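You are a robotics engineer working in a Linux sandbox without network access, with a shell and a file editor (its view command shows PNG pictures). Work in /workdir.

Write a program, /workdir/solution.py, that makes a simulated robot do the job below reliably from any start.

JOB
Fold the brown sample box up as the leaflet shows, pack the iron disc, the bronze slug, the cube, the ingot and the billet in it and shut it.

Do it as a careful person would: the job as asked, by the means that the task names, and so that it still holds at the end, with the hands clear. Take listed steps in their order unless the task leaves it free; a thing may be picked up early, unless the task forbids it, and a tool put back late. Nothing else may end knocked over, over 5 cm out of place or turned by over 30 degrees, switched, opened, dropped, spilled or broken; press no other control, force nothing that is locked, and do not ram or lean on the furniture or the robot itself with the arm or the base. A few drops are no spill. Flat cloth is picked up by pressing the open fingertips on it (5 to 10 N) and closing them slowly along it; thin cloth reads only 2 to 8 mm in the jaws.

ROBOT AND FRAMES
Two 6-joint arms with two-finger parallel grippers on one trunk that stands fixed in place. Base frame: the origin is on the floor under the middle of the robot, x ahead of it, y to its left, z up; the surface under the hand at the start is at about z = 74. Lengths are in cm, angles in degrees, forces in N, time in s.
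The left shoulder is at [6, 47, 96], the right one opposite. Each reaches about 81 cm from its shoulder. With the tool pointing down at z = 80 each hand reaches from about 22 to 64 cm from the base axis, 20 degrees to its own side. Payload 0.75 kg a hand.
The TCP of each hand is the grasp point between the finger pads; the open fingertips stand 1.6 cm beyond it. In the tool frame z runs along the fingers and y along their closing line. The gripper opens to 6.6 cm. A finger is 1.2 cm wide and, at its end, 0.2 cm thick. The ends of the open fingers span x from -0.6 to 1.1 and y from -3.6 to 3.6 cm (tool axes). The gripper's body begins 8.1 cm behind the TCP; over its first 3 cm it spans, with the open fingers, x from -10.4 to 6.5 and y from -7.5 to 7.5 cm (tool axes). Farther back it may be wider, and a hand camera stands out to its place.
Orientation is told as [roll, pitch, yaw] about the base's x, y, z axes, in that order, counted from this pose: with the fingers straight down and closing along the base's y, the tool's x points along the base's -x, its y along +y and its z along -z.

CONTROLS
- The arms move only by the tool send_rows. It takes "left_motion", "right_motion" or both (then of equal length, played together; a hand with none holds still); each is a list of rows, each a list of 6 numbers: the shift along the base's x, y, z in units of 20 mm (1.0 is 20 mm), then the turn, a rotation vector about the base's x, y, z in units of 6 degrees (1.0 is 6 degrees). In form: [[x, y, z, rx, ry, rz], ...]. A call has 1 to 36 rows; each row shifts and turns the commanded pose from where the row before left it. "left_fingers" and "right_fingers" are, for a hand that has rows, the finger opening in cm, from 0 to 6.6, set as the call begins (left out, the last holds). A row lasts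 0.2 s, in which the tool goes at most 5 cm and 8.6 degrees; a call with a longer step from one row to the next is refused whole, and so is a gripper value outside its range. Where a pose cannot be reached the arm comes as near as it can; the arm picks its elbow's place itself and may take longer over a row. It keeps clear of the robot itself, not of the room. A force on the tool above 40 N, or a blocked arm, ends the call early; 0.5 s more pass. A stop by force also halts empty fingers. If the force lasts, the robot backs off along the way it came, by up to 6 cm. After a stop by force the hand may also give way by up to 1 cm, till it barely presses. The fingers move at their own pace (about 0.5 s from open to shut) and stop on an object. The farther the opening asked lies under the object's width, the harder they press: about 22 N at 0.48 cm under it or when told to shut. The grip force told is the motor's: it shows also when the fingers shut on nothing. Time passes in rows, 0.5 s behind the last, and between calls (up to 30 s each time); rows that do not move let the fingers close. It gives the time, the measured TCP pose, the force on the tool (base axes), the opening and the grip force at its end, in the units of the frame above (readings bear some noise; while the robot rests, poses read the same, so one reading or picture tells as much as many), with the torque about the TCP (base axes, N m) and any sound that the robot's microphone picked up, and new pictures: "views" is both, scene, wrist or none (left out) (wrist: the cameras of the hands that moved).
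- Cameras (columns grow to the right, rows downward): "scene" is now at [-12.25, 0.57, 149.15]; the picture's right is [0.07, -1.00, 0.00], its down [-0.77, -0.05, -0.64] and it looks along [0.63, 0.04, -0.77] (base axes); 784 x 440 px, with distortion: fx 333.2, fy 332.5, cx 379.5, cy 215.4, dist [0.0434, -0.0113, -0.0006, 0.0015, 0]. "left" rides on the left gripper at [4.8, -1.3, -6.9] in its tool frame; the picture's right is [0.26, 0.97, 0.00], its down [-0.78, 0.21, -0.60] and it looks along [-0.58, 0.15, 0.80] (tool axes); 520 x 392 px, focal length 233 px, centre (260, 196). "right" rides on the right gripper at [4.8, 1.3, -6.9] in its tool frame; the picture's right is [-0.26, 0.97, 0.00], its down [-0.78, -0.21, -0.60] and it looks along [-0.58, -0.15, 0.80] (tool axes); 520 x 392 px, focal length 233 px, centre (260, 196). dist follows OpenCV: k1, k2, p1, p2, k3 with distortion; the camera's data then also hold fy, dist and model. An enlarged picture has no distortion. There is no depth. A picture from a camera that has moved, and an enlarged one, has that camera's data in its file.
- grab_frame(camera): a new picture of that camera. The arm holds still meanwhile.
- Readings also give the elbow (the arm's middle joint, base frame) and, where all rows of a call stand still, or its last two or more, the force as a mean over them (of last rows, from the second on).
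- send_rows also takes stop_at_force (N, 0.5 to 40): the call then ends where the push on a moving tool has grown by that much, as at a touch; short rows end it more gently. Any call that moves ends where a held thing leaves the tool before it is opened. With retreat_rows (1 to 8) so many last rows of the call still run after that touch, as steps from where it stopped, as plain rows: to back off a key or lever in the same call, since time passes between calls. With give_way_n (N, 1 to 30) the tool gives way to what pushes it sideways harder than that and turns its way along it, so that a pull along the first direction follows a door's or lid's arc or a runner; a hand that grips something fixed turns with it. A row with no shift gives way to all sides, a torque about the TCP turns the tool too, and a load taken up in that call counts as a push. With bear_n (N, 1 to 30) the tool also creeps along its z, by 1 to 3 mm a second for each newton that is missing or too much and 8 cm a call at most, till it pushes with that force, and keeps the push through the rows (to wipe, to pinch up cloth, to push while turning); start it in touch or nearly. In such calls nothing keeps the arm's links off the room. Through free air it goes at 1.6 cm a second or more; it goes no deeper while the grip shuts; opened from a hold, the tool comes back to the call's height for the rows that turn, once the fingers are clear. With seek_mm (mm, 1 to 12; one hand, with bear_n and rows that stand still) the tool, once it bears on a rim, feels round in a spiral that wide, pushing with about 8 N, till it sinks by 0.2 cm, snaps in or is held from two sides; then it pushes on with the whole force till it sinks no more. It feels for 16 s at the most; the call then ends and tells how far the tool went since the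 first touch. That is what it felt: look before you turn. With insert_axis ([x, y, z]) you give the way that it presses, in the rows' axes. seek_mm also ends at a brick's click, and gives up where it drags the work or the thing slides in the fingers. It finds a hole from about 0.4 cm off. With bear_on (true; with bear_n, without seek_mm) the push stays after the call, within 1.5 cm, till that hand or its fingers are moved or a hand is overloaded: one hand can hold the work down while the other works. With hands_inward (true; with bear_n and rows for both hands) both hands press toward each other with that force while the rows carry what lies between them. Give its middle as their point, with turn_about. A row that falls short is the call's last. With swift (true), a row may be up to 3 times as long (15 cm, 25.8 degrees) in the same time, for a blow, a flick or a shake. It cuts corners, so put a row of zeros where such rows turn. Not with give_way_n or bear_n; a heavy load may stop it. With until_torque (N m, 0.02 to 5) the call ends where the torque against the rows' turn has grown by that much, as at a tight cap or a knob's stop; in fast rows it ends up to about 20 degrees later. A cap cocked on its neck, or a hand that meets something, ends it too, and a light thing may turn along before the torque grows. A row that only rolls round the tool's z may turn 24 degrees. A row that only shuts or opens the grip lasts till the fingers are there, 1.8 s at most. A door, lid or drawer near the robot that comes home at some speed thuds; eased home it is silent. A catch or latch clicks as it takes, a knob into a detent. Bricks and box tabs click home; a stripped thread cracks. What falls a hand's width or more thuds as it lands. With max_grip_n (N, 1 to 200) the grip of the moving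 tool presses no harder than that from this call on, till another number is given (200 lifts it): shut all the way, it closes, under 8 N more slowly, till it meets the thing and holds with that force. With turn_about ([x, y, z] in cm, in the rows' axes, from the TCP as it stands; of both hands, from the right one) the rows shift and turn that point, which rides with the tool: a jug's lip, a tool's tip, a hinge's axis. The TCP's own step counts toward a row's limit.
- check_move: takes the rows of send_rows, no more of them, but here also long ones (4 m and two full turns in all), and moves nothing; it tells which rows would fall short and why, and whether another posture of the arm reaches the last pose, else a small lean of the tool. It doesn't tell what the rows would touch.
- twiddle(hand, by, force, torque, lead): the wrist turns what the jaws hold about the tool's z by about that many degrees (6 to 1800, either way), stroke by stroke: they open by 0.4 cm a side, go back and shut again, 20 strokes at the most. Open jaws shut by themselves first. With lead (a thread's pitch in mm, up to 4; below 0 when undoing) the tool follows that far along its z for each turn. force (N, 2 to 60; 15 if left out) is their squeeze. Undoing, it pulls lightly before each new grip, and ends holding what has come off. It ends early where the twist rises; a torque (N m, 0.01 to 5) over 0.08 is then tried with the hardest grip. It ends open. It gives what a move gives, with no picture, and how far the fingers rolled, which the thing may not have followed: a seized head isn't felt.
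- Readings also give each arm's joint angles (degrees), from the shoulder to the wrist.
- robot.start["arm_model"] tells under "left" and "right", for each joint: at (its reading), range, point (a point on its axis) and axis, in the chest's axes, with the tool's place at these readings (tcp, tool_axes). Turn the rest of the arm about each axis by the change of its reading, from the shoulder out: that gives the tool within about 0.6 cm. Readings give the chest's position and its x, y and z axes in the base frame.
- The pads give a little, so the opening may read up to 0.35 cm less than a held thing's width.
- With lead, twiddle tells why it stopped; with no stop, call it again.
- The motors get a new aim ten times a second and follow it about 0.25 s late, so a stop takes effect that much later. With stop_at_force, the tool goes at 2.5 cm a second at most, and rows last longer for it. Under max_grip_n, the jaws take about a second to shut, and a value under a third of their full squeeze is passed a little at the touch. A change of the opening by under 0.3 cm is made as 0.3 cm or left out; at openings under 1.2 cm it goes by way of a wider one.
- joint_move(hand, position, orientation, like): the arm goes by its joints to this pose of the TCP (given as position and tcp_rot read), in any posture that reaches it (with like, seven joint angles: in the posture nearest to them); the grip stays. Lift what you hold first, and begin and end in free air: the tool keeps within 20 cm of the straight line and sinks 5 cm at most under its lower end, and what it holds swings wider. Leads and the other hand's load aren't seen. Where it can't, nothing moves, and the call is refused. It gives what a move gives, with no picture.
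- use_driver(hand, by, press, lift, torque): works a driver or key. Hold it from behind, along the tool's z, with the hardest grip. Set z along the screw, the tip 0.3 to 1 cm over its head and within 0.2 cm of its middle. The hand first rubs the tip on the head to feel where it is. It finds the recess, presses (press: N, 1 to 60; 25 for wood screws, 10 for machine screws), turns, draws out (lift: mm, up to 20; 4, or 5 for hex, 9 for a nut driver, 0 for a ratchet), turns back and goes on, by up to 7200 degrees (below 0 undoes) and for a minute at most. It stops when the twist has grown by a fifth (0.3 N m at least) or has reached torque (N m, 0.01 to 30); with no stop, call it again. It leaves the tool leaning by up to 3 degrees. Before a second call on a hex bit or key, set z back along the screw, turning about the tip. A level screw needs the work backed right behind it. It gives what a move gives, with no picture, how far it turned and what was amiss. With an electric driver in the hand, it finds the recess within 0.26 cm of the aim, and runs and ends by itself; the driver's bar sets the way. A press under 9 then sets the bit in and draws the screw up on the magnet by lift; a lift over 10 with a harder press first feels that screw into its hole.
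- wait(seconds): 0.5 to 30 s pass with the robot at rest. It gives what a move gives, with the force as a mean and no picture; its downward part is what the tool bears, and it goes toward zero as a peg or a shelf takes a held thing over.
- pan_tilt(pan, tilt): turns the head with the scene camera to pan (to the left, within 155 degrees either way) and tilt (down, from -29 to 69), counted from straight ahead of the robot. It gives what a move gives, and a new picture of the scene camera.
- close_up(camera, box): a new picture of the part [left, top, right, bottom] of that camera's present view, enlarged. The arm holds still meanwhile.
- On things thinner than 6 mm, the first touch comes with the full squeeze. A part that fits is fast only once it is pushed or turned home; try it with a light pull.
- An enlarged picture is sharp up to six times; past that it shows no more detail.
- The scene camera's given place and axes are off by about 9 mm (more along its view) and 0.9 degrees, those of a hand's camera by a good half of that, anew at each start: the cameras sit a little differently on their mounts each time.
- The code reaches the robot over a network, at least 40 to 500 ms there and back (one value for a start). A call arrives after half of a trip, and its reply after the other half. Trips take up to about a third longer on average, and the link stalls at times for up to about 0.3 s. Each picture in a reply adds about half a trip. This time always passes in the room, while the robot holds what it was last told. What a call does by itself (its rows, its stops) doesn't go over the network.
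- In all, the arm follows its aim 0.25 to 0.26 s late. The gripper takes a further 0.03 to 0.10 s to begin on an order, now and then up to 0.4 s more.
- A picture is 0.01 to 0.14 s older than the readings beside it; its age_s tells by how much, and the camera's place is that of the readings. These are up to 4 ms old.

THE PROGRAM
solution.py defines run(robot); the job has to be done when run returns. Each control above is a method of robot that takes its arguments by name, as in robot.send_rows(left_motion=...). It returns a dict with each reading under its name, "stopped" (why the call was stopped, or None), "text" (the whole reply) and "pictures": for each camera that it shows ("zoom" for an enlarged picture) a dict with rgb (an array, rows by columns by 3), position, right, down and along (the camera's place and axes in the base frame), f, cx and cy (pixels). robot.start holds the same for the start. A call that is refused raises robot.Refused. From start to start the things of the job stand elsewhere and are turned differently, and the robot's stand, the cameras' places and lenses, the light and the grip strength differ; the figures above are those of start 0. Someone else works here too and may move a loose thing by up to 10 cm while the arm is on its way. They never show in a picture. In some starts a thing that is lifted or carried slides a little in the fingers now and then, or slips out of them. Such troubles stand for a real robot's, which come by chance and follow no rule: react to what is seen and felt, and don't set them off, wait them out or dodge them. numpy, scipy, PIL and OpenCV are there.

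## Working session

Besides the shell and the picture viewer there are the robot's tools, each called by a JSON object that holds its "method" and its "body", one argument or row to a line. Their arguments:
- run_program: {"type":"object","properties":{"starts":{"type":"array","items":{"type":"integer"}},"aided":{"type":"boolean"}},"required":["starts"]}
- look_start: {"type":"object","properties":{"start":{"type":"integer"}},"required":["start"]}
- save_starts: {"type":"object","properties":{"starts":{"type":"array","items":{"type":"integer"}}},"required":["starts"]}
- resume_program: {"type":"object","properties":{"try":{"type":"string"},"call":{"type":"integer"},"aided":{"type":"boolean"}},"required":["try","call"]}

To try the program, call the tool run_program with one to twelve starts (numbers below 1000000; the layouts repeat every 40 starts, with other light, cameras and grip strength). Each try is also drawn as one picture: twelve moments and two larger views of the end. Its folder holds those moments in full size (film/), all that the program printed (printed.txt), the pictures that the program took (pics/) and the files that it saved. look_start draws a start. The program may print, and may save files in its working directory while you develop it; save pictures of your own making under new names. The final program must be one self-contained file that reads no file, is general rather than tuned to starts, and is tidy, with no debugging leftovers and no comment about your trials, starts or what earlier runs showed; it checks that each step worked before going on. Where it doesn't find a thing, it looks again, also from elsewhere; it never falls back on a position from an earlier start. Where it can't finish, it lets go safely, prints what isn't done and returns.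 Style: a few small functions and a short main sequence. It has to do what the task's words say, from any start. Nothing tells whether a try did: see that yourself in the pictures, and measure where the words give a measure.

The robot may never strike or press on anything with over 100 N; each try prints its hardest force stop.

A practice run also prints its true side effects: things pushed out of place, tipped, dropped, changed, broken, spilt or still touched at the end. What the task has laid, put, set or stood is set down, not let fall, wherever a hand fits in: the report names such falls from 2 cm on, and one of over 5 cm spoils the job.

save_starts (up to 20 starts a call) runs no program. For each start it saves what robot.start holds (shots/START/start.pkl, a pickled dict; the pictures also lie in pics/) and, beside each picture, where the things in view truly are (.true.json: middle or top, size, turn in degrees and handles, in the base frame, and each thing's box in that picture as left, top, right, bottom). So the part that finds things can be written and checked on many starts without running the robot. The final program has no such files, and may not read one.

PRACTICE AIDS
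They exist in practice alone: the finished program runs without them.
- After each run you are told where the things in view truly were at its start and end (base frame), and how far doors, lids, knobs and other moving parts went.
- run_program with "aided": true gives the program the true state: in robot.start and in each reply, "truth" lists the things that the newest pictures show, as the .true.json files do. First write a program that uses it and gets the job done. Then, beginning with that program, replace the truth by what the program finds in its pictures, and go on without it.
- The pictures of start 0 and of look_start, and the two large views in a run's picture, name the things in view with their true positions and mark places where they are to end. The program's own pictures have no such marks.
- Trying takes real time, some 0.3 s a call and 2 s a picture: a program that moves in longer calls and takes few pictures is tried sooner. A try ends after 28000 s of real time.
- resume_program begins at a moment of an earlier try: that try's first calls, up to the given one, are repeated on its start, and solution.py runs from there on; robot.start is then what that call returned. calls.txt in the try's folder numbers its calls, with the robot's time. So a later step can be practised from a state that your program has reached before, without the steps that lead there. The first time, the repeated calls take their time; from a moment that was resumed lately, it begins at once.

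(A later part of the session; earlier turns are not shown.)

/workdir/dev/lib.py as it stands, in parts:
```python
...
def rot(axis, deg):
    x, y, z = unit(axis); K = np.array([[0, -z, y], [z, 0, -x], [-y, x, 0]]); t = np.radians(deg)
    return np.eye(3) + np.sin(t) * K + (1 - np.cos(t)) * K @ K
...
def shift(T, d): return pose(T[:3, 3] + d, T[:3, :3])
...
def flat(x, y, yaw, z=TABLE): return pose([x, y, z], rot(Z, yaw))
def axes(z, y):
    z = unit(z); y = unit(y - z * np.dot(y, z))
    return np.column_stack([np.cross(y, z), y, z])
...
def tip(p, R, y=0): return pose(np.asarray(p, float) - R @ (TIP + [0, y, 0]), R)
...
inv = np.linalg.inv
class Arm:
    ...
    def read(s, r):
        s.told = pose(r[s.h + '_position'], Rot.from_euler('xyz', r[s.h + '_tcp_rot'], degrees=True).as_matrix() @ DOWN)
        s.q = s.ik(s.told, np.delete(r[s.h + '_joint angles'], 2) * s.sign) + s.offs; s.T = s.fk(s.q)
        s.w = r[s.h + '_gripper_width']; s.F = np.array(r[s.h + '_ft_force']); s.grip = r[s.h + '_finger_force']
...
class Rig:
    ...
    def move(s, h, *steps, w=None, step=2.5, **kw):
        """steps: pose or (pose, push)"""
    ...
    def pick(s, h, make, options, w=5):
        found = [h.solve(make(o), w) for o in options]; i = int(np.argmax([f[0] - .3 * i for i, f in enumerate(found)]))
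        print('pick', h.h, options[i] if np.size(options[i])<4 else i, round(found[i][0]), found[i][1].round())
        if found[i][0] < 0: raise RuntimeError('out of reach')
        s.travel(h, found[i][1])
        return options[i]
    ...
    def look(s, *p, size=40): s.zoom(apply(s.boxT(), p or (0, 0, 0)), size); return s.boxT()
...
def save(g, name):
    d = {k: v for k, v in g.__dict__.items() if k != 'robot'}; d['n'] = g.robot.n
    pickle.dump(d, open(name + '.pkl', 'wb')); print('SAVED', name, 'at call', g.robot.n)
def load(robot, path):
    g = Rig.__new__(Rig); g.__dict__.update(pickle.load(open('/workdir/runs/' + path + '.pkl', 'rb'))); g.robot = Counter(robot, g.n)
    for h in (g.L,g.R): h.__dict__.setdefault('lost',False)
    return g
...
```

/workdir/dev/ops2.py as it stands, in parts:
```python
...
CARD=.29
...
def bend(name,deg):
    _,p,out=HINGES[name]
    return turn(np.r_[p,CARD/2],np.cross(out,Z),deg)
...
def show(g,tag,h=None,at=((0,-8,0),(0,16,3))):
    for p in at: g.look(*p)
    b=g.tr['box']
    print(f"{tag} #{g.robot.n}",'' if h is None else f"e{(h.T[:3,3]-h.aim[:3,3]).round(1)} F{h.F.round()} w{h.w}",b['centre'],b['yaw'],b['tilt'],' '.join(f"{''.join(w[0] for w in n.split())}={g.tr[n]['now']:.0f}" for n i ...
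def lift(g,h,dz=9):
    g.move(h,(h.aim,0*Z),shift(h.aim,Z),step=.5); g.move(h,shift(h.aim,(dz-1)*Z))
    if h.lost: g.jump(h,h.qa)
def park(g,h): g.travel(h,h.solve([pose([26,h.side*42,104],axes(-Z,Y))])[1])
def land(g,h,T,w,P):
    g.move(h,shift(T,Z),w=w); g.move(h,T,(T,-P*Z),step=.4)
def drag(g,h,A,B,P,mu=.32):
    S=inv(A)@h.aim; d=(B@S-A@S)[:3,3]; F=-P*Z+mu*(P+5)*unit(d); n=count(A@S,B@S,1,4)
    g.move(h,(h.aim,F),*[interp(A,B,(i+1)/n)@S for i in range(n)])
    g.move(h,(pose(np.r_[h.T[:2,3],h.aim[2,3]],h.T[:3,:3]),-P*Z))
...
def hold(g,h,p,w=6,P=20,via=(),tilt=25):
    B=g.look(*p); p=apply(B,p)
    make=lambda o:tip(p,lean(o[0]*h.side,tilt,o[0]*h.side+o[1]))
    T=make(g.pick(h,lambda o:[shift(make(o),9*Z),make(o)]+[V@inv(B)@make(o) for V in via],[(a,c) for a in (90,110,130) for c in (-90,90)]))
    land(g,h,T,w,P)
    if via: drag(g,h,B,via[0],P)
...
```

View /workdir/pics/m.png

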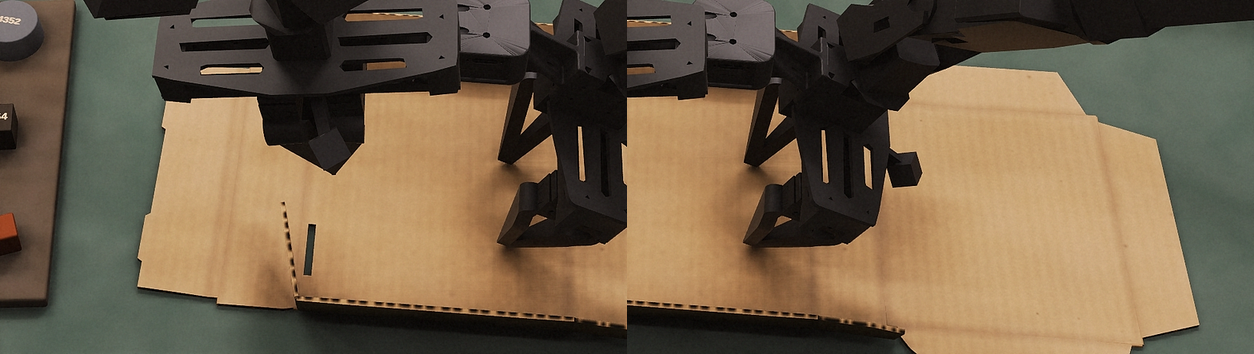

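```bash
cd /workdir
cat >> dev/ops2.py <<'EOF'
def rock(g,h,end,deg):
    B=g.look(); a=np.radians(g.tr['right side']['now']); name='front wall' if end<0 else 'back wall'
    x=9.15+2.6*np.cos(a)
    def P(o,z,x=x): return B@tip((x,2*end,z),rot(X,o[1])@axes(-Z,o[0]*X))
    D=shift(B,B[:3,0]*(x-9.15)); arc=lambda o,a:D@bend(name,-a)@inv(D)@P(o,1.2)
    o=g.pick(h,lambda o:[P(o,9)]+[arc(o,a) for a in np.linspace(0,deg,5)],[(k,l) for l in ((-25,-32) if end<0 else (5,-5)) for k in (1,-1)])
    g.move(h,P(o,5.5),w=3.4); g.move(h,P(o,1.2),step=1); g.move(h,*[h.aim]*4,w=0); show(g,'clamp',h)
    g.move(h,*[arc(o,a) for a in np.linspace(0,deg,12)]); show(g,'rocked',h)
    g.move(h,*[arc(o,a) for a in np.linspace(deg,0,9)]); g.move(h,*[h.aim]*2,w=3.4); lift(g,h,8)
EOF
cat > solution.py <<'EOF'
import sys; sys.path.insert(0,'/workdir/dev')
from ops2 import *
def run(robot):
    g=load(robot,'054_start0/ears'); R=g.R; L=g.L
    park(g,L); drag(g,R,g.look(),flat(42.5,-6,180),20); lift(g,R); save(g,'a')
    rock(g,R,-1,40); show(g,'free')
    hold(g,R,(0,4,CARD),via=[flat(38,-5,180)]); show(g,'hold',R); save(g,'h')
EOF
```

```text
(no output)
```

{"method": "resume_program", "body": {
  "try": "054_start0",
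  "call": 125,
  "aided": true
}}

```text
start 0: the program ran to its end; ended at 208 s after 30 calls; force stops 0; side effects: samples tray was pushed out of place; sample box is still touched; picture: runs/055_start0/film.png
truly, at the start (base frame, cm): brown sample box middle [40.3, -19.9, 74.1], turned -179.0 degrees; iron disc middle [47.8, 10.4, 75.9], turned -101.0 degrees; brown sample box inside top [40.3, -20.1, 74.3], turned -179.0 degrees; bronze slug middle [43.4, 18.3, 75.9], turned -94.0 degrees; cube middle [39.4, 10.2, 76.0], turned -87.0 degrees; ingot middle [35.0, 18.1, 75.9], turned -80.0 degrees; billet middle [31.0, 10.0, 75.9], turned -73.0 degrees; round robin board middle [39.2, 14.2, 74.5], turned -89.0 degrees; brown sample box inner wall middle [40.1, -4.4, 74.1], turned to 0.0 degrees (shut 90.0, open 0.0); brown sample box right side middle [28.9, -20.1, 74.1], turned to 0.0 degrees (shut 90.0, open 0.0); brown sample box right front ear middle [28.7, -9.4, 74.1], turned to -0.0 degrees (shut 90.0, open 0.0); brown sample box wall top middle [40.1, -6.9, 74.1], turned to -0.0 degrees (shut 90.0, open 0.0); brown sample box front wall middle [40.1, -9.5, 74.1], turned to -0.0 degrees (shut 90.0, open 0.0); brown sample box right back ear middle [29.0, -30.5, 74.1], turned to 0.0 degrees (shut 90.0, open 0.0); brown sample box back wall middle [40.4, -30.4, 74.1], turned to -0.0 degrees (shut 90.0, open 0.0); brown sample box left side middle [51.7, -19.8, 74.1], turned to 0.0 degrees (shut 90.0, open 0.0)
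truly, at the end (base frame, cm): brown sample box middle [38.4, -5.1, 74.1], turned -180.0 degrees; iron disc middle [49.9, 23.7, 75.9], turned -97.0 degrees; brown sample box inside top [38.4, -5.2, 74.3], turned -180.0 degrees; bronze slug middle [45.0, 31.3, 75.9], turned -90.0 degrees; cube middle [41.6, 22.9, 76.0], turned -82.0 degrees; ingot middle [36.5, 31.4, 75.9], turned -76.0 degrees; billet middle [33.2, 22.1, 75.9], turned -68.0 degrees; brown sample box back wall middle [38.4, -15.5, 74.2], turned to 0.1 degrees (shut 90.0, open 0.0); brown sample box right side middle [28.5, -5.1, 76.3], turned to 72.9 degrees (shut 90.0, open 0.0); brown sample box right back ear middle [28.5, -15.5, 76.2], turned to -3.3 degrees (shut 90.0, open 0.0); brown sample box left side middle [48.5, -5.0, 76.2], turned to 62.5 degrees (shut 90.0, open 0.0); brown sample box right front ear middle [31.1, 3.4, 77.1], turned to 76.3 degrees (shut 90.0, open 0.0); brown sample box front wall middle [38.3, 5.4, 74.2], turned to 0.5 degrees (shut 90.0, open 0.0); brown sample box lid middle [38.5, -25.4, 74.2], turned to -0.1 degrees (shut 90.0, open 0.0); brown sample box left front ear middle [46.1, 3.7, 77.4], turned to 72.0 degrees (shut 90.0, open 0.0); brown sample box wall top middle [38.3, 8.0, 74.2], turned to 1.1 degrees (shut 90.0, open 0.0)
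truly, parts that move: brown sample box inner wall turns from 90 (shut) to 0 (open) degrees: 0 at the start, 0 to 3.4 on the way, 1.3 at the end; brown sample box right side turns from 90 (shut) to 0 (open) degrees: 0 at the start, -0.3 to 141.7 on the way, 72.9 at the end; brown sample box right front ear turns from 90 (shut) to 0 (open) degrees: -0 at the start, -13.6 to 148.2 on the way, 76.3 at the end; brown sample box wall top turns from 90 (shut) to 0 (open) degrees: -0 at the start, -0 to 4 on the way, 1.1 at the end; brown sample box front wall turns from 90 (shut) to 0 (open) degrees: -0 at the start, -0 to 8 on the way, 0.5 at the end; brown sample box right back ear turns from 90 (shut) to 0 (open) degrees: 0 at the start, -13.5 to 0.1 on the way, -3.3 at the end; brown sample box back wall turns from 90 (shut) to 0 (open) degrees: -0 at the start, -1.8 to 1.7 on the way, 0.1 at the end; brown sample box left side turns from 90 (shut) to 0 (open) degrees: 0 at the start, -0.1 to 134.9 on the way, 62.5 at the end
SAVED a at call 131
pick right (1, -25) 13 [ 53.  26. 100.  25.  36. -54.]
clamp #138 e[-0.2 -0.  -0.2] F[ 1. -0.  8.] w0.19 [41.1, -6.1, 74.1] 179.0 0 rs=90 rfe=76 rbe=-3 ls=62 lfe=72
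rocked #141 e[ 0.  -0.1 -0. ] F[-4. -8.  1.] w0.23 [41.3, -4.1, 78.6] 179.0 21 fw=8 wt=4 iw=3 bw=-2 rs=89 rfe=76 rbe=-3 ls=62 lfe=72
free #147  [41.3, -5.8, 74.2] -180.0 0 rs=73 rfe=76 rbe=-3 ls=62 lfe=72
pick right (90, -90) 20 [ 39.  30.  93.  28.  45. -69.]
hold #155 e[-0.   0.   0.3] F[ 5.  5. 20.] w5.93 [38.4, -5.1, 74.1] -180.0 0 rs=73 rfe=76 rbe=-3 ls=62 lfe=72
SAVED h at call 155
```

```bash
cd /workdir
python3 - <<'EOF'
s=open('dev/ops2.py').read()
a=s.index('def rock')
s=s[:a]+'''def rock(g,h,end,deg):
    name='front wall' if end<0 else 'back wall'; hold(g,h.other,(0,10.8*end,CARD),w=0,P=16,tilt=35); B=g.look()
    def P(o,z): return B@tip((9.15,-3*end,z),rot(X,o[1]*end)@axes(-Z,o[0]*X))
    arc=lambda o,a:B@bend(name,-a)@inv(B)@P(o,1.8)
    o=g.pick(h,lambda o:[P(o,9)]+[arc(o,a) for a in np.linspace(0,deg,5)],[(k,l) for l in (25,32) for k in (1,-1)])
    g.move(h,P(o,5.5),w=5.6); g.move(h,P(o,1.8),step=1); g.move(h,*[h.aim]*4,w=0); show(g,'clamp',h)
    g.move(h,*[arc(o,a) for a in np.linspace(0,deg,12)]); show(g,'rocked',h)
    g.move(h,*[arc(o,a) for a in np.linspace(deg,0,9)]); g.move(h,*[h.aim]*2,w=5.6); lift(g,h,8); lift(g,h.other)
def raise_front(g,h,way,lean0=30):
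    B=g.look()
    def P(k,u,z,t): return B@tip((0,-8.16-u,z),rot(X,t)@axes(-Z,-k*Y),k*3.3)
    k=g.pick(h,lambda k:[P(k,11,8,lean0)]+[P(k,*w) for w in way],[1,-1]); g.move(h,P(k,11,2,lean0),w=6.6)
    for w in way: g.move(h,P(k,*w),step=.7); show(g,str(w),h,[(0,-8,0)])
    return P,k
'''
open('dev/ops2.py','w').write(s)
EOF
cat > solution.py <<'EOF'
import sys; sys.path.insert(0,'/workdir/dev')
from ops2 import *
def run(robot):
    g=load(robot,'055_start0/a'); R=g.R; L=g.L
    rock(g,R,-1,42); show(g,'free')
    hold(g,R,(0,4.5,CARD),via=[flat(39,-5,180)]); show(g,'hold',R); save(g,'h')
    raise_front(g,L,[(10.5,.8,15),(8,1,15),(6.5,2.5,15),(4.5,3.5,10),(2.5,3.6,5),(.8,3.5,0),(0,3.5,0)]); save(g,'up')
EOF
```

```text
(no output)
```

{"method": "resume_program", "body": {
  "try": "055_start0",
  "call": 131,
  "aided": true
}}

```text
start 0: the program crashed; ended at 222 s after 31 calls; force stops 0; side effects: samples tray was pushed out of place; sample box is still touched; picture: runs/056_start0/film.png
truly, at the start (base frame, cm): brown sample box middle [40.3, -19.9, 74.1], turned -179.0 degrees; iron disc middle [47.8, 10.4, 75.9], turned -101.0 degrees; brown sample box inside top [40.3, -20.1, 74.3], turned -179.0 degrees; bronze slug middle [43.4, 18.3, 75.9], turned -94.0 degrees; cube middle [39.4, 10.2, 76.0], turned -87.0 degrees; ingot middle [35.0, 18.1, 75.9], turned -80.0 degrees; billet middle [31.0, 10.0, 75.9], turned -73.0 degrees; round robin board middle [39.2, 14.2, 74.5], turned -89.0 degrees; brown sample box inner wall middle [40.1, -4.4, 74.1], turned to 0.0 degrees (shut 90.0, open 0.0); brown sample box right side middle [28.9, -20.1, 74.1], turned to 0.0 degrees (shut 90.0, open 0.0); brown sample box right front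 ear middle [28.7, -9.4, 74.1], turned to -0.0 degrees (shut 90.0, open 0.0); brown sample box wall top middle [40.1, -6.9, 74.1], turned to -0.0 degrees (shut 90.0, open 0.0); brown sample box front wall middle [40.1, -9.5, 74.1], turned to -0.0 degrees (shut 90.0, open 0.0); brown sample box right back ear middle [29.0, -30.5, 74.1], turned to 0.0 degrees (shut 90.0, open 0.0); brown sample box back wall middle [40.4, -30.4, 74.1], turned to -0.0 degrees (shut 90.0, open 0.0); brown sample box left side middle [51.7, -19.8, 74.1], turned to 0.0 degrees (shut 90.0, open 0.0)
truly, at the end (base frame, cm): brown sample box middle [39.4, -5.0, 74.1], turned 180.0 degrees; iron disc middle [49.9, 23.7, 75.9], turned -97.0 degrees; brown sample box inside top [39.4, -5.2, 74.3], turned 180.0 degrees; bronze slug middle [45.0, 31.3, 75.9], turned -90.0 degrees; cube middle [41.6, 22.9, 76.0], turned -82.0 degrees; ingot middle [36.5, 31.4, 75.9], turned -76.0 degrees; billet middle [33.2, 22.1, 75.9], turned -68.0 degrees; brown sample box back wall middle [39.3, -15.4, 74.2], turned to 0.1 degrees (shut 90.0, open 0.0); brown sample box left front ear middle [47.2, 3.7, 77.4], turned to 71.8 degrees (shut 90.0, open 0.0); brown sample box right side middle [29.6, -5.0, 76.3], turned to 72.9 degrees (shut 90.0, open 0.0); brown sample box right back ear middle [29.4, -15.3, 76.2], turned to -3.3 degrees (shut 90.0, open 0.0); brown sample box front wall middle [39.4, 5.4, 74.5], turned to 8.3 degrees (shut 90.0, open 0.0); brown sample box wall top middle [39.4, 7.9, 74.8], turned to 0.3 degrees (shut 90.0, open 0.0); brown sample box left back ear middle [49.6, -15.4, 76.1], turned to -1.3 degrees (shut 90.0, open 0.0); brown sample box left side middle [49.6, -5.1, 76.2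], turned to 62.5 degrees (shut 90.0, open 0.0); brown sample box inner wall middle [39.4, 10.5, 75.2], turned to -0.0 degrees (shut 90.0, open 0.0)
truly, parts that move: brown sample box inner wall turns from 90 (shut) to 0 (open) degrees: 0 at the start, 0 to 0 on the way, -0 at the end; brown sample box right side turns from 90 (shut) to 0 (open) degrees: 0 at the start, 0 to 89.3 on the way, 72.9 at the end; brown sample box right front ear turns from 90 (shut) to 0 (open) degrees: -0 at the start, -0 to 85.1 on the way, 76.7 at the end; brown sample box wall top turns from 90 (shut) to 0 (open) degrees: -0 at the start, -0 to 0.3 on the way, 0.3 at the end; brown sample box front wall turns from 90 (shut) to 0 (open) degrees: -0 at the start, -0 to 40.9 on the way, 8.3 at the end; brown sample box right back ear turns from 90 (shut) to 0 (open) degrees: 0 at the start, -3.3 to 0 on the way, -3.3 at the end; brown sample box back wall turns from 90 (shut) to 0 (open) degrees: -0 at the start, -1.4 to 0.1 on the way, 0.1 at the end; brown sample box left side turns from 90 (shut) to 0 (open) degrees: 0 at the start, 0 to 62.5 on the way, 62.5 at the end
pick left (90, -90) 20 [-40.  35.  88. -42.  42.  78.]
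pick right (-1, 25) 15 [ 47.  21. 109.  30.  35. 115.]
clamp #142 e[-0.1  0.1 -0.1] F[1. 1. 9.] w0.19 [42.3, -6.2, 74.1] 179.0 0 rs=89 rfe=77 rbe=-3 ls=62 lfe=72
rocked #145 e[-0.  -0.2  0. ] F[ -5. -10.   1.] w0.19 [42.3, -4.3, 79.5] 179.0 41 fw=41 rs=89 rfe=85 rbe=-3 ls=62 lfe=72
free #153  [42.1, -6.2, 74.2] 179.0 0 fw=7 rs=73 rfe=77 rbe=-3 ls=62 lfe=72
pick right (90, -90) 20 [ 37.  30.  93.  28.  45. -71.]
hold #161 e[-0.1 -0.   0.2] F[ 6.  4. 21.] w5.93 [39.4, -5.0, 74.1] 180.0 0 fw=8 rs=73 rfe=77 rbe=-3 ls=62 lfe=72
SAVED h at call 161
pick left 1 -21 [-36.  25. 102. -38.  40.  -9.]
Traceback (most recent call last):
  File "solution.py", line 7, in run
    raise_front(g,L,[(10.5,.8,15),(8,1,15),(6.5,2.5,15),(4.5,3.5,10),(2.5,3.6,5),(.8,3.5,0),(0,3.5,0)]); save(g,'up')
    ~~~~~~~~~~~^^^^^^^^^^^^^^^^^^^^^^^^^^^^^^^^^^^^^^^^^^^^^^^^^^^^^^^^^^^^^^^^^^^^^^^^^^^^^^^^^^^^^^^^
  File "/workdir/dev/ops2.py", line 87, in raise_front
    k=g.pick(h,lambda k:[P(k,11,8,lean0)]+[P(k,*w) for w in way],[1,-1]); g.move(h,P(k,11,2,lean0),w=6.6)
  File "/workdir/dev/lib.py", line 138, in pick
    if found[i][0] < 0: raise RuntimeError('out of reach')
                        ^^^^^^^^^^^^^^^^^^^^^^^^^^^^^^^^^^
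RuntimeError: out of reach
```

```bash
cd /workdir; python3 - <<'EOF'
s=open('dev/ops2.py').read()
s=s.replace("""    g.move(h,*[arc(o,a) for a in np.linspace(deg,0,9)]); g.move(h,*[h.aim]*2,w=5.6); lift(g,h,8); lift(g,h.other)""",
"""    g.move(h,*[arc(o,a) for a in np.linspace(deg,20,5)]); lift(g,h.other)
    g.move(h,*[arc(o,a) for a in np.linspace(20,0,5)]); g.move(h,*[h.aim]*2,w=5.6); lift(g,h,8)""")
a=s.index('def raise_front')
s=s[:a]+'''def roll_over(g,h):
    B=g.look()
    def P(k,u,z,t): return B@tip((0,-8.16-u,z),rot(X,t)@axes(-Z,-k*Y))
    way=[(10.6,1.4,30),(9,1.5,30),(7.9,3.6,30),(6,5.8,30),(3.2,7.2,25),(.3,7.2,15),(-1.4,6.6,5)]
    k=g.pick(h,lambda k:[P(k,10.6,8,30)]+[P(k,*w) for w in way]+[P(k,-1,1.5,0)],[1,-1]); g.move(h,P(k,10.6,3,30),w=0)
    for w in way: g.move(h,P(k,*w),step=.7); show(g,str(w),h,[(0,-8,0)])
    for u,z,w in ((-1.4,6,3.2),(-1.4,4.6,3.2),(-1.4,3.2,3.2),(-1.4,1.6,3.2),(-.9,1.6,2),(-.4,1.6,0)):
        g.move(h,P(k,u,z,0),P(k,u,z,0),w=w,step=.5); show(g,str((u,z,w)),h,[(0,-8,0)])
    g.move(h,h.aim,h.aim,w=3); lift(g,h)
'''
open('dev/ops2.py','w').write(s)
EOF
cat > solution.py <<'EOF'
import sys; sys.path.insert(0,'/workdir/dev')
from ops2 import *
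def run(robot):
    g=load(robot,'055_start0/a'); R=g.R; L=g.L
    rock(g,R,-1,45); show(g,'free')
    hold(g,R,(0,6.5,CARD),via=[flat(39,-5,180)],tilt=35); show(g,'hold',R); save(g,'h')
    roll_over(g,L); show(g,'free'); save(g,'rolled')
EOF
```

```text
(no output)
```

{"method": "resume_program", "body": {
  "try": "055_start0",
  "call": 131,
  "aided": true
}}

```text
start 0: the program crashed; ended at 247 s after 57 calls; force stops 0; side effects: samples tray was pushed out of place; sample box is still touched; sample box front is still touched; sample box inner is still touched; picture: runs/057_start0/film.png
truly, at the start (base frame, cm): brown sample box middle [40.3, -19.9, 74.1], turned -179.0 degrees; iron disc middle [47.8, 10.4, 75.9], turned -101.0 degrees; brown sample box inside top [40.3, -20.1, 74.3], turned -179.0 degrees; bronze slug middle [43.4, 18.3, 75.9], turned -94.0 degrees; cube middle [39.4, 10.2, 76.0], turned -87.0 degrees; ingot middle [35.0, 18.1, 75.9], turned -80.0 degrees; billet middle [31.0, 10.0, 75.9], turned -73.0 degrees; round robin board middle [39.2, 14.2, 74.5], turned -89.0 degrees; brown sample box inner wall middle [40.1, -4.4, 74.1], turned to 0.0 degrees (shut 90.0, open 0.0); brown sample box right side middle [28.9, -20.1, 74.1], turned to 0.0 degrees (shut 90.0, open 0.0); brown sample box right front ear middle [28.7, -9.4, 74.1], turned to -0.0 degrees (shut 90.0, open 0.0); brown sample box wall top middle [40.1, -6.9, 74.1], turned to -0.0 degrees (shut 90.0, open 0.0); brown sample box front wall middle [40.1, -9.5, 74.1], turned to -0.0 degrees (shut 90.0, open 0.0); brown sample box right back ear middle [29.0, -30.5, 74.1], turned to 0.0 degrees (shut 90.0, open 0.0); brown sample box back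 wall middle [40.4, -30.4, 74.1], turned to -0.0 degrees (shut 90.0, open 0.0); brown sample box left side middle [51.7, -19.8, 74.1], turned to 0.0 degrees (shut 90.0, open 0.0)
truly, at the end (base frame, cm): brown sample box middle [39.2, -5.0, 74.1], turned 180.0 degrees; iron disc middle [49.9, 23.7, 75.9], turned -97.0 degrees; brown sample box inside top [39.2, -5.2, 74.3], turned 180.0 degrees; bronze slug middle [45.0, 31.3, 75.9], turned -90.0 degrees; cube middle [41.6, 22.9, 76.0], turned -82.0 degrees; ingot middle [36.5, 31.4, 75.9], turned -76.0 degrees; billet middle [33.2, 22.1, 75.9], turned -68.0 degrees; brown sample box wall top middle [39.2, 2.5, 78.3], turned to 135.0 degrees (shut 90.0, open 0.0); brown sample box front wall middle [39.2, 2.9, 76.4], turned to 96.0 degrees (shut 90.0, open 0.0); brown sample box inner wall middle [39.2, 0.9, 76.3], turned to 2.7 degrees (shut 90.0, open 0.0); brown sample box back wall middle [39.1, -15.4, 74.2], turned to 0.1 degrees (shut 90.0, open 0.0); brown sample box left front ear middle [49.0, 0.0, 76.4], turned to 166.1 degrees (shut 90.0, open 0.0); brown sample box right front ear middle [29.4, 0.1, 76.4], turned to 166.1 degrees (shut 90.0, open 0.0); brown sample box left back ear middle [49.6, -15.4, 76.0], turned to -1.3 degrees (shut 90.0, open 0.0); brown sample box right back ear middle [28.6, -15.3, 75.9], turned to -3.3 degrees (shut 90.0, open 0.0); brown sample box left side middle [49.6, -5.1, 76.0], turned to 56.3 degrees (shut 90.0, open 0.0)
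truly, parts that move: brown sample box inner wall turns from 90 (shut) to 0 (open) degrees: 0 at the start, 0 to 10.6 on the way, 2.7 at the end; brown sample box right side turns from 90 (shut) to 0 (open) degrees: 0 at the start, 0 to 89.4 on the way, 61.8 at the end; brown sample box right front ear turns from 90 (shut) to 0 (open) degrees: -0 at the start, -0 to 170.6 on the way, 166.1 at the end; brown sample box wall top turns from 90 (shut) to 0 (open) degrees: -0 at the start, -0 to 135 on the way, 135 at the end; brown sample box front wall turns from 90 (shut) to 0 (open) degrees: -0 at the start, -0 to 111.7 on the way, 96 at the end; brown sample box right back ear turns from 90 (shut) to 0 (open) degrees: 0 at the start, -3.3 to 0 on the way, -3.3 at the end; brown sample box back wall turns from 90 (shut) to 0 (open) degrees: -0 at the start, -1.5 to 1.7 on the way, 0.1 at the end; brown sample box left side turns from 90 (shut) to 0 (open) degrees: 0 at the start, 0 to 62.5 on the way, 56.3 at the end
.4, 30) #167 e[-0.2  0.2 -0.2] F[-3.  2.  2.] w0.0 [39.2, -5.0, 74.1] 180.0 0 fw=17 rs=73 rfe=77 rbe=-3 ls=62 lfe=72
(9, 1.5, 30) #169 e[ 0.  -0.1 -0. ] F[-3.  3.  2.] w0.0 [39.2, -5.0, 74.1] 180.0 0 fw=17 rs=73 rfe=76 rbe=-3 ls=62 lfe=72
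(7.9, 3.6, 30) #171 e[ 0.1  0.2 -0.2] F[-0.  4. -2.] w0.0 [39.2, -5.0, 74.1] 180.0 0 fw=27 wt=2 iw=2 rs=73 rfe=76 rbe=-3 ls=62 lfe=72
(6, 5.8, 30) #173 e[ 0.1  0.2 -0. ] F[ 0.  2. -2.] w0.0 [39.2, -5.0, 74.1] 180.0 0 fw=42 wt=7 iw=6 rs=73 rfe=76 rbe=-3 ls=62 lfe=72
(3.2, 7.2, 25) #175 e[0.2 0.2 0.1] F[-4.  7.  3.] w0.0 [39.2, -5.0, 74.1] 180.0 0 fw=59 wt=10 iw=9 rs=72 rfe=77 rbe=-3 ls=62 lfe=72
(0.3, 7.2, 15) #177 e[0.2 0.2 0.1] F[-3.  6.  2.] w0.0 [39.2, -5.0, 74.1] 180.0 0 fw=81 wt=9 iw=8 rs=70 rfe=86 rbe=-3 ls=62 lfe=85
(-1.4, 6.6, 5) #179 e[0.2 0.3 0. ] F[-5.  9.  2.] w0.0 [39.2, -5.0, 74.1] 180.0 0 fw=97 wt=7 iw=6 rs=70 rfe=109 rbe=-3 ls=62 lfe=104
(-1.4, 6, 3.2) #181 e[0.2 0.1 0.4] F[-5.  9.  5.] w3.12 [39.2, -5.0, 74.1] 180.0 0 fw=107 wt=14 iw=10 rs=66 rfe=148 rbe=-3 ls=62 lfe=136
(-1.4, 4.6, 3.2) #183 e[ 0.3 -0.1  0.9] F[-0.  0. 11.] w3.19 [39.2, -5.0, 74.1] 180.0 0 fw=110 wt=27 iw=11 rs=62 rfe=151 rbe=-3 ls=62 lfe=144
(-1.4, 3.2, 3.2) #185 e[ 0.3 -0.6  1.3] F[ 2. -2. 12.] w3.27 [39.2, -5.0, 74.1] 180.0 0 fw=112 wt=54 iw=10 rs=62 rfe=152 rbe=-3 ls=58 lfe=152
(-1.4, 1.6, 3.2) #187 e[ 0.  -0.6  0.7] F[ 2. -4.  7.] w3.27 [39.2, -5.0, 74.1] 180.0 0 fw=112 wt=110 iw=8 rs=62 rfe=171 rbe=-3 ls=56 lfe=170
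Traceback (most recent call last):
  File "solution.py", line 7, in run
    roll_over(g,L); show(g,'free'); save(g,'rolled')
    ~~~~~~~~~^^^^^
  File "/workdir/dev/ops2.py", line 92, in roll_over
    g.move(h,P(k,u,z,0),P(k,u,z,0),w=w,step=.5); show(g,str((u,z,w)),h,[(0,-8,0)])
    ~~~~~~^^^^^^^^^^^^^^^^^^^^^^^^^^^^^^^^^^^^^
  File "/workdir/dev/lib.py", line 121, in move
    for i in range(0, len(rows), 36): s.took(s.robot.send_rows(**{h.h + '_motion': rows[i:i + 36]}, **kw), h)
                                      ~~~~~~^^^^^^^^^^^^^^^^^^^^^^^^^^^^^^^^^^^^^^^^^^^^^^^^^^^^^^^^^^^^^^^^^
  File "/workdir/dev/lib.py", line 112, in took
    raise RuntimeError('STOP ' + r['stopped'][:200])
RuntimeError: STOP stopped in row 3 (left hand): the held thing left the tool; the commanded pose is now the measured one
```

```bash
cd /workdir
grep -n SAVED runs/057_start0/printed.txt
cat >> dev/ops2.py <<'EOF'
def brace(g,h,s,y=5,tilt=28):
    B=g.look()
    def P(k,z): return B@tip((s*8.6,y,z),rot(X,tilt*h.side)@axes(-Z,k*X))
    k=g.pick(h,lambda k:[P(k,9),P(k,CARD)],[1,-1]); g.move(h,P(k,6),w=6.6); land(g,h,P(k,CARD),6.6,18)
    g.move(h,*[shift(h.aim,-s*1.2*B[:3,0])]*4,w=0,max_grip_n=7,step=.3)
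EOF
cat > solution.py <<'EOF'
import sys; sys.path.insert(0,'/workdir/dev')
from ops2 import *
def run(robot):
    g=load(robot,'057_start0/h'); R=g.R; L=g.L
    drag(g,R,g.look(),flat(41,-5,180),20); lift(g,R)
    brace(g,R,1); show(g,'brace',R); save(g,'h')
    roll_over(g,L); show(g,'free'); save(g,'rolled')
EOF
```

```text
8:SAVED h at call 162
```

{"method": "resume_program", "body": {
  "try": "057_start0",
  "call": 162,
  "aided": true
}}

```text
start 0: the program ran to its end; ended at 270 s after 47 calls; force stops 0; side effects: samples tray was pushed out of place; sample box is still touched; sample box right side is still touched; picture: runs/058_start0/film.png
truly, at the start (base frame, cm): brown sample box middle [40.3, -19.9, 74.1], turned -179.0 degrees; iron disc middle [47.8, 10.4, 75.9], turned -101.0 degrees; brown sample box inside top [40.3, -20.1, 74.3], turned -179.0 degrees; bronze slug middle [43.4, 18.3, 75.9], turned -94.0 degrees; cube middle [39.4, 10.2, 76.0], turned -87.0 degrees; ingot middle [35.0, 18.1, 75.9], turned -80.0 degrees; billet middle [31.0, 10.0, 75.9], turned -73.0 degrees; round robin board middle [39.2, 14.2, 74.5], turned -89.0 degrees; brown sample box inner wall middle [40.1, -4.4, 74.1], turned to 0.0 degrees (shut 90.0, open 0.0); brown sample box right side middle [28.9, -20.1, 74.1], turned to 0.0 degrees (shut 90.0, open 0.0); brown sample box right front ear middle [28.7, -9.4, 74.1], turned to -0.0 degrees (shut 90.0, open 0.0); brown sample box wall top middle [40.1, -6.9, 74.1], turned to -0.0 degrees (shut 90.0, open 0.0); brown sample box front wall middle [40.1, -9.5, 74.1], turned to -0.0 degrees (shut 90.0, open 0.0); brown sample box right back ear middle [29.0, -30.5, 74.1], turned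 to 0.0 degrees (shut 90.0, open 0.0); brown sample box back wall middle [40.4, -30.4, 74.1], turned to -0.0 degrees (shut 90.0, open 0.0); brown sample box left side middle [51.7, -19.8, 74.1], turned to 0.0 degrees (shut 90.0, open 0.0)
truly, at the end (base frame, cm): brown sample box middle [41.2, -5.4, 74.1], turned 178.0 degrees; iron disc middle [49.9, 23.7, 75.9], turned -97.0 degrees; brown sample box inside top [41.2, -5.6, 74.3], turned 178.0 degrees; bronze slug middle [45.0, 31.3, 75.9], turned -90.0 degrees; cube middle [41.6, 22.9, 76.0], turned -82.0 degrees; ingot middle [36.5, 31.4, 75.9], turned -76.0 degrees; billet middle [33.2, 22.1, 75.9], turned -68.0 degrees; brown sample box right back ear middle [31.5, -15.4, 76.4], turned to -3.3 degrees (shut 90.0, open 0.0); brown sample box inner wall middle [41.6, 5.0, 80.6], turned to 1.4 degrees (shut 90.0, open 0.0); brown sample box right side middle [32.1, -5.1, 76.4], turned to 89.7 degrees (shut 90.0, open 0.0); brown sample box wall top middle [41.6, 5.4, 78.1], turned to 47.0 degrees (shut 90.0, open 0.0); brown sample box back wall middle [40.8, -15.8, 74.2], turned to 0.1 degrees (shut 90.0, open 0.0); brown sample box front wall middle [41.6, 4.1, 75.9], turned to 52.1 degrees (shut 90.0, open 0.0); brown sample box left front ear middle [48.8, 2.8, 77.2], turned to 75.9 degrees (shut 90.0, open 0.0); brown sample box right front ear middle [35.2, 2.8, 76.4], turned to 87.1 degrees (shut 90.0, open 0.0); brown sample box right lid wing middle [30.0, -25.6, 74.2], turned to 0.1 degrees (shut 90.0, open 0.0)
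truly, parts that move: brown sample box inner wall turns from 90 (shut) to 0 (open) degrees: 0 at the start, -1.4 to 13.5 on the way, 1.4 at the end; brown sample box right side turns from 90 (shut) to 0 (open) degrees: 0 at the start, 0 to 89.7 on the way, 89.7 at the end; brown sample box right front ear turns from 90 (shut) to 0 (open) degrees: -0 at the start, -0 to 111.6 on the way, 87.1 at the end; brown sample box wall top turns from 90 (shut) to 0 (open) degrees: -0 at the start, -0 to 84.3 on the way, 47 at the end; brown sample box front wall turns from 90 (shut) to 0 (open) degrees: -0 at the start, -0 to 91.5 on the way, 52.1 at the end; brown sample box right back ear turns from 90 (shut) to 0 (open) degrees: 0 at the start, -3.3 to 0 on the way, -3.3 at the end; brown sample box back wall turns from 90 (shut) to 0 (open) degrees: -0 at the start, -1.5 to 1.7 on the way, 0.1 at the end; brown sample box left side turns from 90 (shut) to 0 (open) degrees: 0 at the start, 0 to 91.8 on the way, 81.7 at the end
pick right 1 12 [ 46.  19. 113.  37.  32. -72.]
brace #175 e[-0.1 -0.1  0.2] F[ 1.  4. 18.] w3.91 [40.9, -5.2, 74.1] 179.0 0 fw=17 rs=86 rfe=76 rbe=-3 ls=62 lfe=72
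SAVED h at call 175
pick left 1 11 [-32.  28. 102. -40.  41.  -3.]
(10.6, 1.4, 30) #180 e[-0.2  0.4 -0.3] F[-2.  4.  2.] w0.0 [41.0, -5.2, 74.1] 179.0 0 fw=17 rs=88 rfe=76 rbe=-3 ls=62 lfe=72
(9, 1.5, 30) #182 e[ 0.2  0.  -0. ] F[-4.  3.  2.] w0.0 [41.0, -5.2, 74.1] 179.0 0 fw=17 rs=88 rfe=76 rbe=-3 ls=62 lfe=72
(7.9, 3.6, 30) #184 e[ 0.2  0.3 -0.2] F[-0.  3. -4.] w0.0 [41.0, -5.2, 74.1] 179.0 0 fw=27 wt=3 iw=3 rs=86 rfe=78 rbe=-3 ls=62 lfe=72
(6, 5.8, 30) #186 e[ 0.2  0.3 -0. ] F[-2.  5. -1.] w0.0 [41.0, -5.2, 74.1] 179.0 0 fw=41 wt=8 iw=6 rs=87 rfe=84 rbe=-3 ls=62 lfe=72
(3.2, 7.2, 25) #188 e[0.3 0.2 0.1] F[-5.  7.  3.] w0.0 [41.0, -5.2, 74.1] 179.0 0 fw=59 wt=11 iw=10 rs=88 rfe=86 rbe=-3 ls=62 lfe=73
(0.3, 7.2, 15) #190 e[0.2 0.2 0. ] F[-5.  7.  2.] w0.0 [41.0, -5.2, 74.1] 179.0 0 fw=82 wt=8 iw=7 rs=88 rfe=89 rbe=-3 ls=62 lfe=86
(-1.4, 6.6, 5) #192 e[0.4 0.5 0.1] F[-7. 12.  4.] w0.0 [41.0, -5.2, 74.1] 179.0 0 fw=91 wt=14 iw=10 rs=88 rfe=105 rbe=-3 ls=62 lfe=97
(-1.4, 6, 3.2) #194 e[0.5 0.6 0.3] F[-6. 12.  5.] w3.08 [41.0, -5.2, 74.1] 179.0 0 fw=92 wt=44 iw=14 rs=88 rfe=112 rbe=-3 ls=65 lfe=112
(-1.4, 4.6, 3.2) #196 e[0.5 0.1 0.8] F[ 2.  1. 10.] w3.15 [41.0, -5.2, 74.1] 179.0 0 fw=91 wt=62 iw=12 rs=88 rfe=108 rbe=-3 ls=73 lfe=124
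(-1.4, 3.2, 3.2) #198 e[ 0.5 -0.1  1.3] F[-1.  4. 14.] w3.12 [41.0, -5.2, 74.1] 179.0 0 fw=91 wt=80 iw=11 rs=88 rfe=109 rbe=-3 ls=89 lfe=134
(-1.4, 1.6, 3.2) #200 e[ 0.6 -0.2  2.8] F[-3.  8. 32.] w2.96 [41.1, -5.3, 74.1] 179.0 0 fw=91 wt=82 iw=12 rs=89 rfe=109 rbe=-3 ls=92 lfe=135
(-0.9, 1.6, 2) #202 e[ 0.6 -0.5  2.9] F[-3.  4.  9.] w2.36 [41.1, -5.3, 74.1] 179.0 0 fw=91 wt=84 iw=8 rs=90 rfe=103 rbe=-3 ls=91 lfe=131
(-0.4, 1.6, 0) #204 e[ 1.  -0.4  3. ] F[ 4. -3. 15.] w0.0 [41.1, -5.4, 74.1] 178.0 0 fw=91 wt=84 rs=90 rfe=97 rbe=-3 ls=85 lfe=116
free #209  [41.2, -5.4, 74.1] 178.0 0 fw=52 wt=47 rs=90 rfe=87 rbe=-3 ls=82 lfe=76
SAVED rolled at call 209
```

```bash
cd /workdir
cat > solution.py <<'EOF'
import sys; sys.path.insert(0,'/workdir/dev')
from ops2 import *
def run(robot):
    g=load(robot,'054_start0/h'); R=g.R; h=L=g.L; s=1
    B=g.look(); tilt=5
    def P(k,u,z): return B@tip((s*(9.15+u),-4.5,z),rot(X,14)@rot(s*Y,tilt)@axes(-Z,k*s*X),k*3.3)
    way=[(5.3,.4),(4.0,.45),(3.4,1.7),(2.3,2.8),(.1,3.5),(-1.8,3.1),(-2.9,2.1)]
    k=g.pick(h,lambda k:[P(k,5.3,9)]+[P(k,*w) for w in way],[1,-1]); g.move(h,P(k,5.3,1.5),w=6.6)
    g.move(h,*[P(k,*w) for w in way],step=.5); show(g,'swept',h,[(0,0,0)])
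    g.move(h,P(k,-1.8,3.1),P(k,0,3.5),step=.5); show(g,'90',h,[(0,0,0)])
    g.move(h,P(k,2.5,3.5),step=.15); show(g,'slow',h,[(0,0,0)])
    g.robot.wait(seconds=20); show(g,'20s',h,[(0,0,0)])
    g.move(h,P(k,0,3.5),step=.5); g.robot.wait(seconds=30);g.move(h,P(k,2.5,3.5),step=.15); show(g,'held 90 30s',h,[(0,0,0)])
    g.move(h,P(k,0,3.5),P(k,-1.8,3.1),P(k,-2.9,2.1),step=.5); g.robot.wait(seconds=30); show(g,'held',h,[(0,0,0)])
    g.move(h,P(k,-1.8,3.1),P(k,0,3.5),step=.5);g.move(h,P(k,2.5,3.5),step=.15); show(g,'held 135 30s',h,[(0,0,0)])
    for i in range(3):
        g.move(h,P(k,0,3.5),P(k,-1.8,3.1),P(k,-2.9,2.1),P(k,-1.8,3.1),P(k,0,3.5),step=.5);g.move(h,P(k,2.5,3.5),step=.15); show(g,'again',h,[(0,0,0)])
    g.move(h,P(k,0,3.5),P(k,-1.8,3.1),P(k,-2.9,2.1),step=.5); g.move(h,P(k,-2,4),P(k,0,7),step=1); show(g,'snap',h,[(0,0,0)])
    g.robot.wait(seconds=20); show(g,'20s',h,[(0,0,0)])
EOF
```

```text
(no output)
```

{"method": "resume_program", "body": {
  "try": "054_start0",
  "call": 75,
  "aided": true
}}

```text
start 0: the program ran to its end; ended at 281 s after 35 calls; force stops 0; side effects: samples tray was pushed out of place; sample box is still touched; picture: runs/059_start0/film.png
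truly, at the start (base frame, cm): brown sample box middle [40.3, -19.9, 74.1], turned -179.0 degrees; iron disc middle [47.8, 10.4, 75.9], turned -101.0 degrees; brown sample box inside top [40.3, -20.1, 74.3], turned -179.0 degrees; bronze slug middle [43.4, 18.3, 75.9], turned -94.0 degrees; cube middle [39.4, 10.2, 76.0], turned -87.0 degrees; ingot middle [35.0, 18.1, 75.9], turned -80.0 degrees; billet middle [31.0, 10.0, 75.9], turned -73.0 degrees; round robin board middle [39.2, 14.2, 74.5], turned -89.0 degrees; brown sample box inner wall middle [40.1, -4.4, 74.1], turned to 0.0 degrees (shut 90.0, open 0.0); brown sample box right side middle [28.9, -20.1, 74.1], turned to 0.0 degrees (shut 90.0, open 0.0); brown sample box right front ear middle [28.7, -9.4, 74.1], turned to -0.0 degrees (shut 90.0, open 0.0); brown sample box wall top middle [40.1, -6.9, 74.1], turned to -0.0 degrees (shut 90.0, open 0.0); brown sample box front wall middle [40.1, -9.5, 74.1], turned to -0.0 degrees (shut 90.0, open 0.0); brown sample box right back ear middle [29.0, -30.5, 74.1], turned to 0.0 degrees (shut 90.0, open 0.0); brown sample box back wall middle [40.4, -30.4, 74.1], turned to -0.0 degrees (shut 90.0, open 0.0); brown sample box left side middle [51.7, -19.8, 74.1], turned to 0.0 degrees (shut 90.0, open 0.0)
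truly, at the end (base frame, cm): brown sample box middle [43.8, -5.3, 74.1], turned -179.0 degrees; iron disc middle [49.9, 23.7, 75.9], turned -97.0 degrees; brown sample box inside top [43.8, -5.5, 74.3], turned -179.0 degrees; bronze slug middle [45.0, 31.3, 75.9], turned -90.0 degrees; cube middle [41.6, 22.9, 76.0], turned -82.0 degrees; ingot middle [36.5, 31.4, 75.9], turned -76.0 degrees; billet middle [33.2, 22.1, 75.9], turned -68.0 degrees; brown sample box back wall middle [44.0, -15.7, 74.2], turned to 0.1 degrees (shut 90.0, open 0.0); brown sample box right front ear middle [34.1, 5.2, 76.4], turned to -0.8 degrees (shut 90.0, open 0.0); brown sample box right side middle [34.4, -5.5, 76.4], turned to 83.5 degrees (shut 90.0, open 0.0); brown sample box right back ear middle [34.5, -15.9, 76.4], turned to -0.8 degrees (shut 90.0, open 0.0); brown sample box front wall middle [43.6, 5.1, 74.2], turned to 0.1 degrees (shut 90.0, open 0.0); brown sample box left side middle [55.1, -5.1, 74.9], turned to 18.4 degrees (shut 90.0, open 0.0); brown sample box wall top middle [43.5, 7.7, 74.2], turned to -0.0 degrees (shut 90.0, open 0.0); brown sample box inner wall middle [43.5, 10.2, 74.2], turned to -0.0 degrees (shut 90.0, open 0.0); brown sample box lid middle [44.2, -25.6, 74.2], turned to -0.1 degrees (shut 90.0, open 0.0)
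truly, parts that move: brown sample box inner wall turns from 90 (shut) to 0 (open) degrees: 0 at the start, 0 to 0 on the way, -0 at the end; brown sample box right side turns from 90 (shut) to 0 (open) degrees: 0 at the start, -0.3 to 140.1 on the way, 83.5 at the end; brown sample box right front ear turns from 90 (shut) to 0 (open) degrees: -0 at the start, -11.8 to 0.1 on the way, -0.8 at the end; brown sample box wall top turns from 90 (shut) to 0 (open) degrees: -0 at the start, -0 to -0 on the way, -0 at the end; brown sample box front wall turns from 90 (shut) to 0 (open) degrees: -0 at the start, -0 to 0.3 on the way, 0.1 at the end; brown sample box right back ear turns from 90 (shut) to 0 (open) degrees: 0 at the start, -11.8 to 0.1 on the way, -0.8 at the end; brown sample box back wall turns from 90 (shut) to 0 (open) degrees: -0 at the start, -0.7 to 0.1 on the way, 0.1 at the end; brown sample box left side turns from 90 (shut) to 0 (open) degrees: 0 at the start, -0.1 to 42.8 on the way, 18.4 at the end
pick left 1 4 [ -60.   35.   81.   -3.   49. -150.]
swept #80 e[-0.8 -0.3  0.2] F[-8.  6.  6.] w6.61 [43.8, -5.2, 74.1] -179.0 0 rs=135 ls=18
90 #82 e[-0.3  0.  -0.3] F[ 4. -7. -3.] w6.61 [43.8, -5.2, 74.1] -179.0 0 rs=88 ls=18
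slow #84 e[-0.   0.1 -0.2] F[ 3. -5. -1.] w6.61 [43.8, -5.2, 74.1] -179.0 0 rs=70 ls=18
20s #86 e[-0.   0.1 -0.2] F[ 3. -5. -1.] w6.61 [43.8, -5.2, 74.1] -179.0 0 rs=70 ls=18
held 90 30s #90 e[-0.1  0.2 -0.3] F[ 4. -6. -3.] w6.61 [43.7, -5.2, 74.1] -179.0 0 rs=70 ls=18
held #93 e[-0.7 -0.2  0.2] F[-10.   9.   8.] w6.61 [43.8, -5.3, 74.1] -179.0 0 rs=140 rfe=-12 rbe=-12 ls=18
held 135 30s #96 e[-0.1  0.3 -0.3] F[ 4. -5. -2.] w6.61 [43.8, -5.3, 74.1] -179.0 0 rs=84 ls=18
again #99 e[-0.1  0.2 -0.3] F[ 5. -6. -2.] w6.61 [43.8, -5.3, 74.1] -179.0 0 rs=84 ls=18
again #102 e[-0.2  0.3 -0.4] F[ 3. -6. -2.] w6.61 [43.8, -5.3, 74.1] -179.0 0 rs=84 ls=18
again #105 e[-0.2  0.3 -0.4] F[ 4. -6. -2.] w6.61 [43.8, -5.3, 74.1] -179.0 0 rs=84 ls=18
snap #108 e[-0.3  0.4 -0.5] F[ 4. -5. -2.] w6.61 [43.8, -5.3, 74.1] -179.0 0 rs=84 ls=18
20s #110 e[-0.3  0.4 -0.5] F[ 4. -5. -2.] w6.61 [43.8, -5.3, 74.1] -179.0 0 rs=84 ls=18
```

```bash
cd /workdir; python3 - <<'EOF'
s=open('solution.py').read()
s=s[:s.index("    g.move(h,P(k,-1.8,3.1),P(k,0,3.5),step=.5); show(g,'90'")]+'''    for t,u in ((0,-2.9),(2,-2.9),(4,-2.9),(8,-2.9),(15,-2.9),(30,-2.9),(60,-2.9),(5,-3.6),(30,-3.6)):
        g.move(h,P(k,0,3.5),P(k,-1.8,3.1),P(k,u,2.1+(u+2.9)*.8),step=.7)
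        for i in range(0,t,30): g.robot.wait(seconds=min(t,30))
        show(g,f'held {t}',h,[(0,0,0)])
        g.move(h,P(k,-1.8,3.1),P(k,0,3.5),P(k,2.5,3.5),step=.7); g.look(); print('   rest',g.tr['right side']['now'],g.tr['right front ear']['now'])
'''
open('solution.py','w').write(s)
EOF
```

```text
(no output)
```

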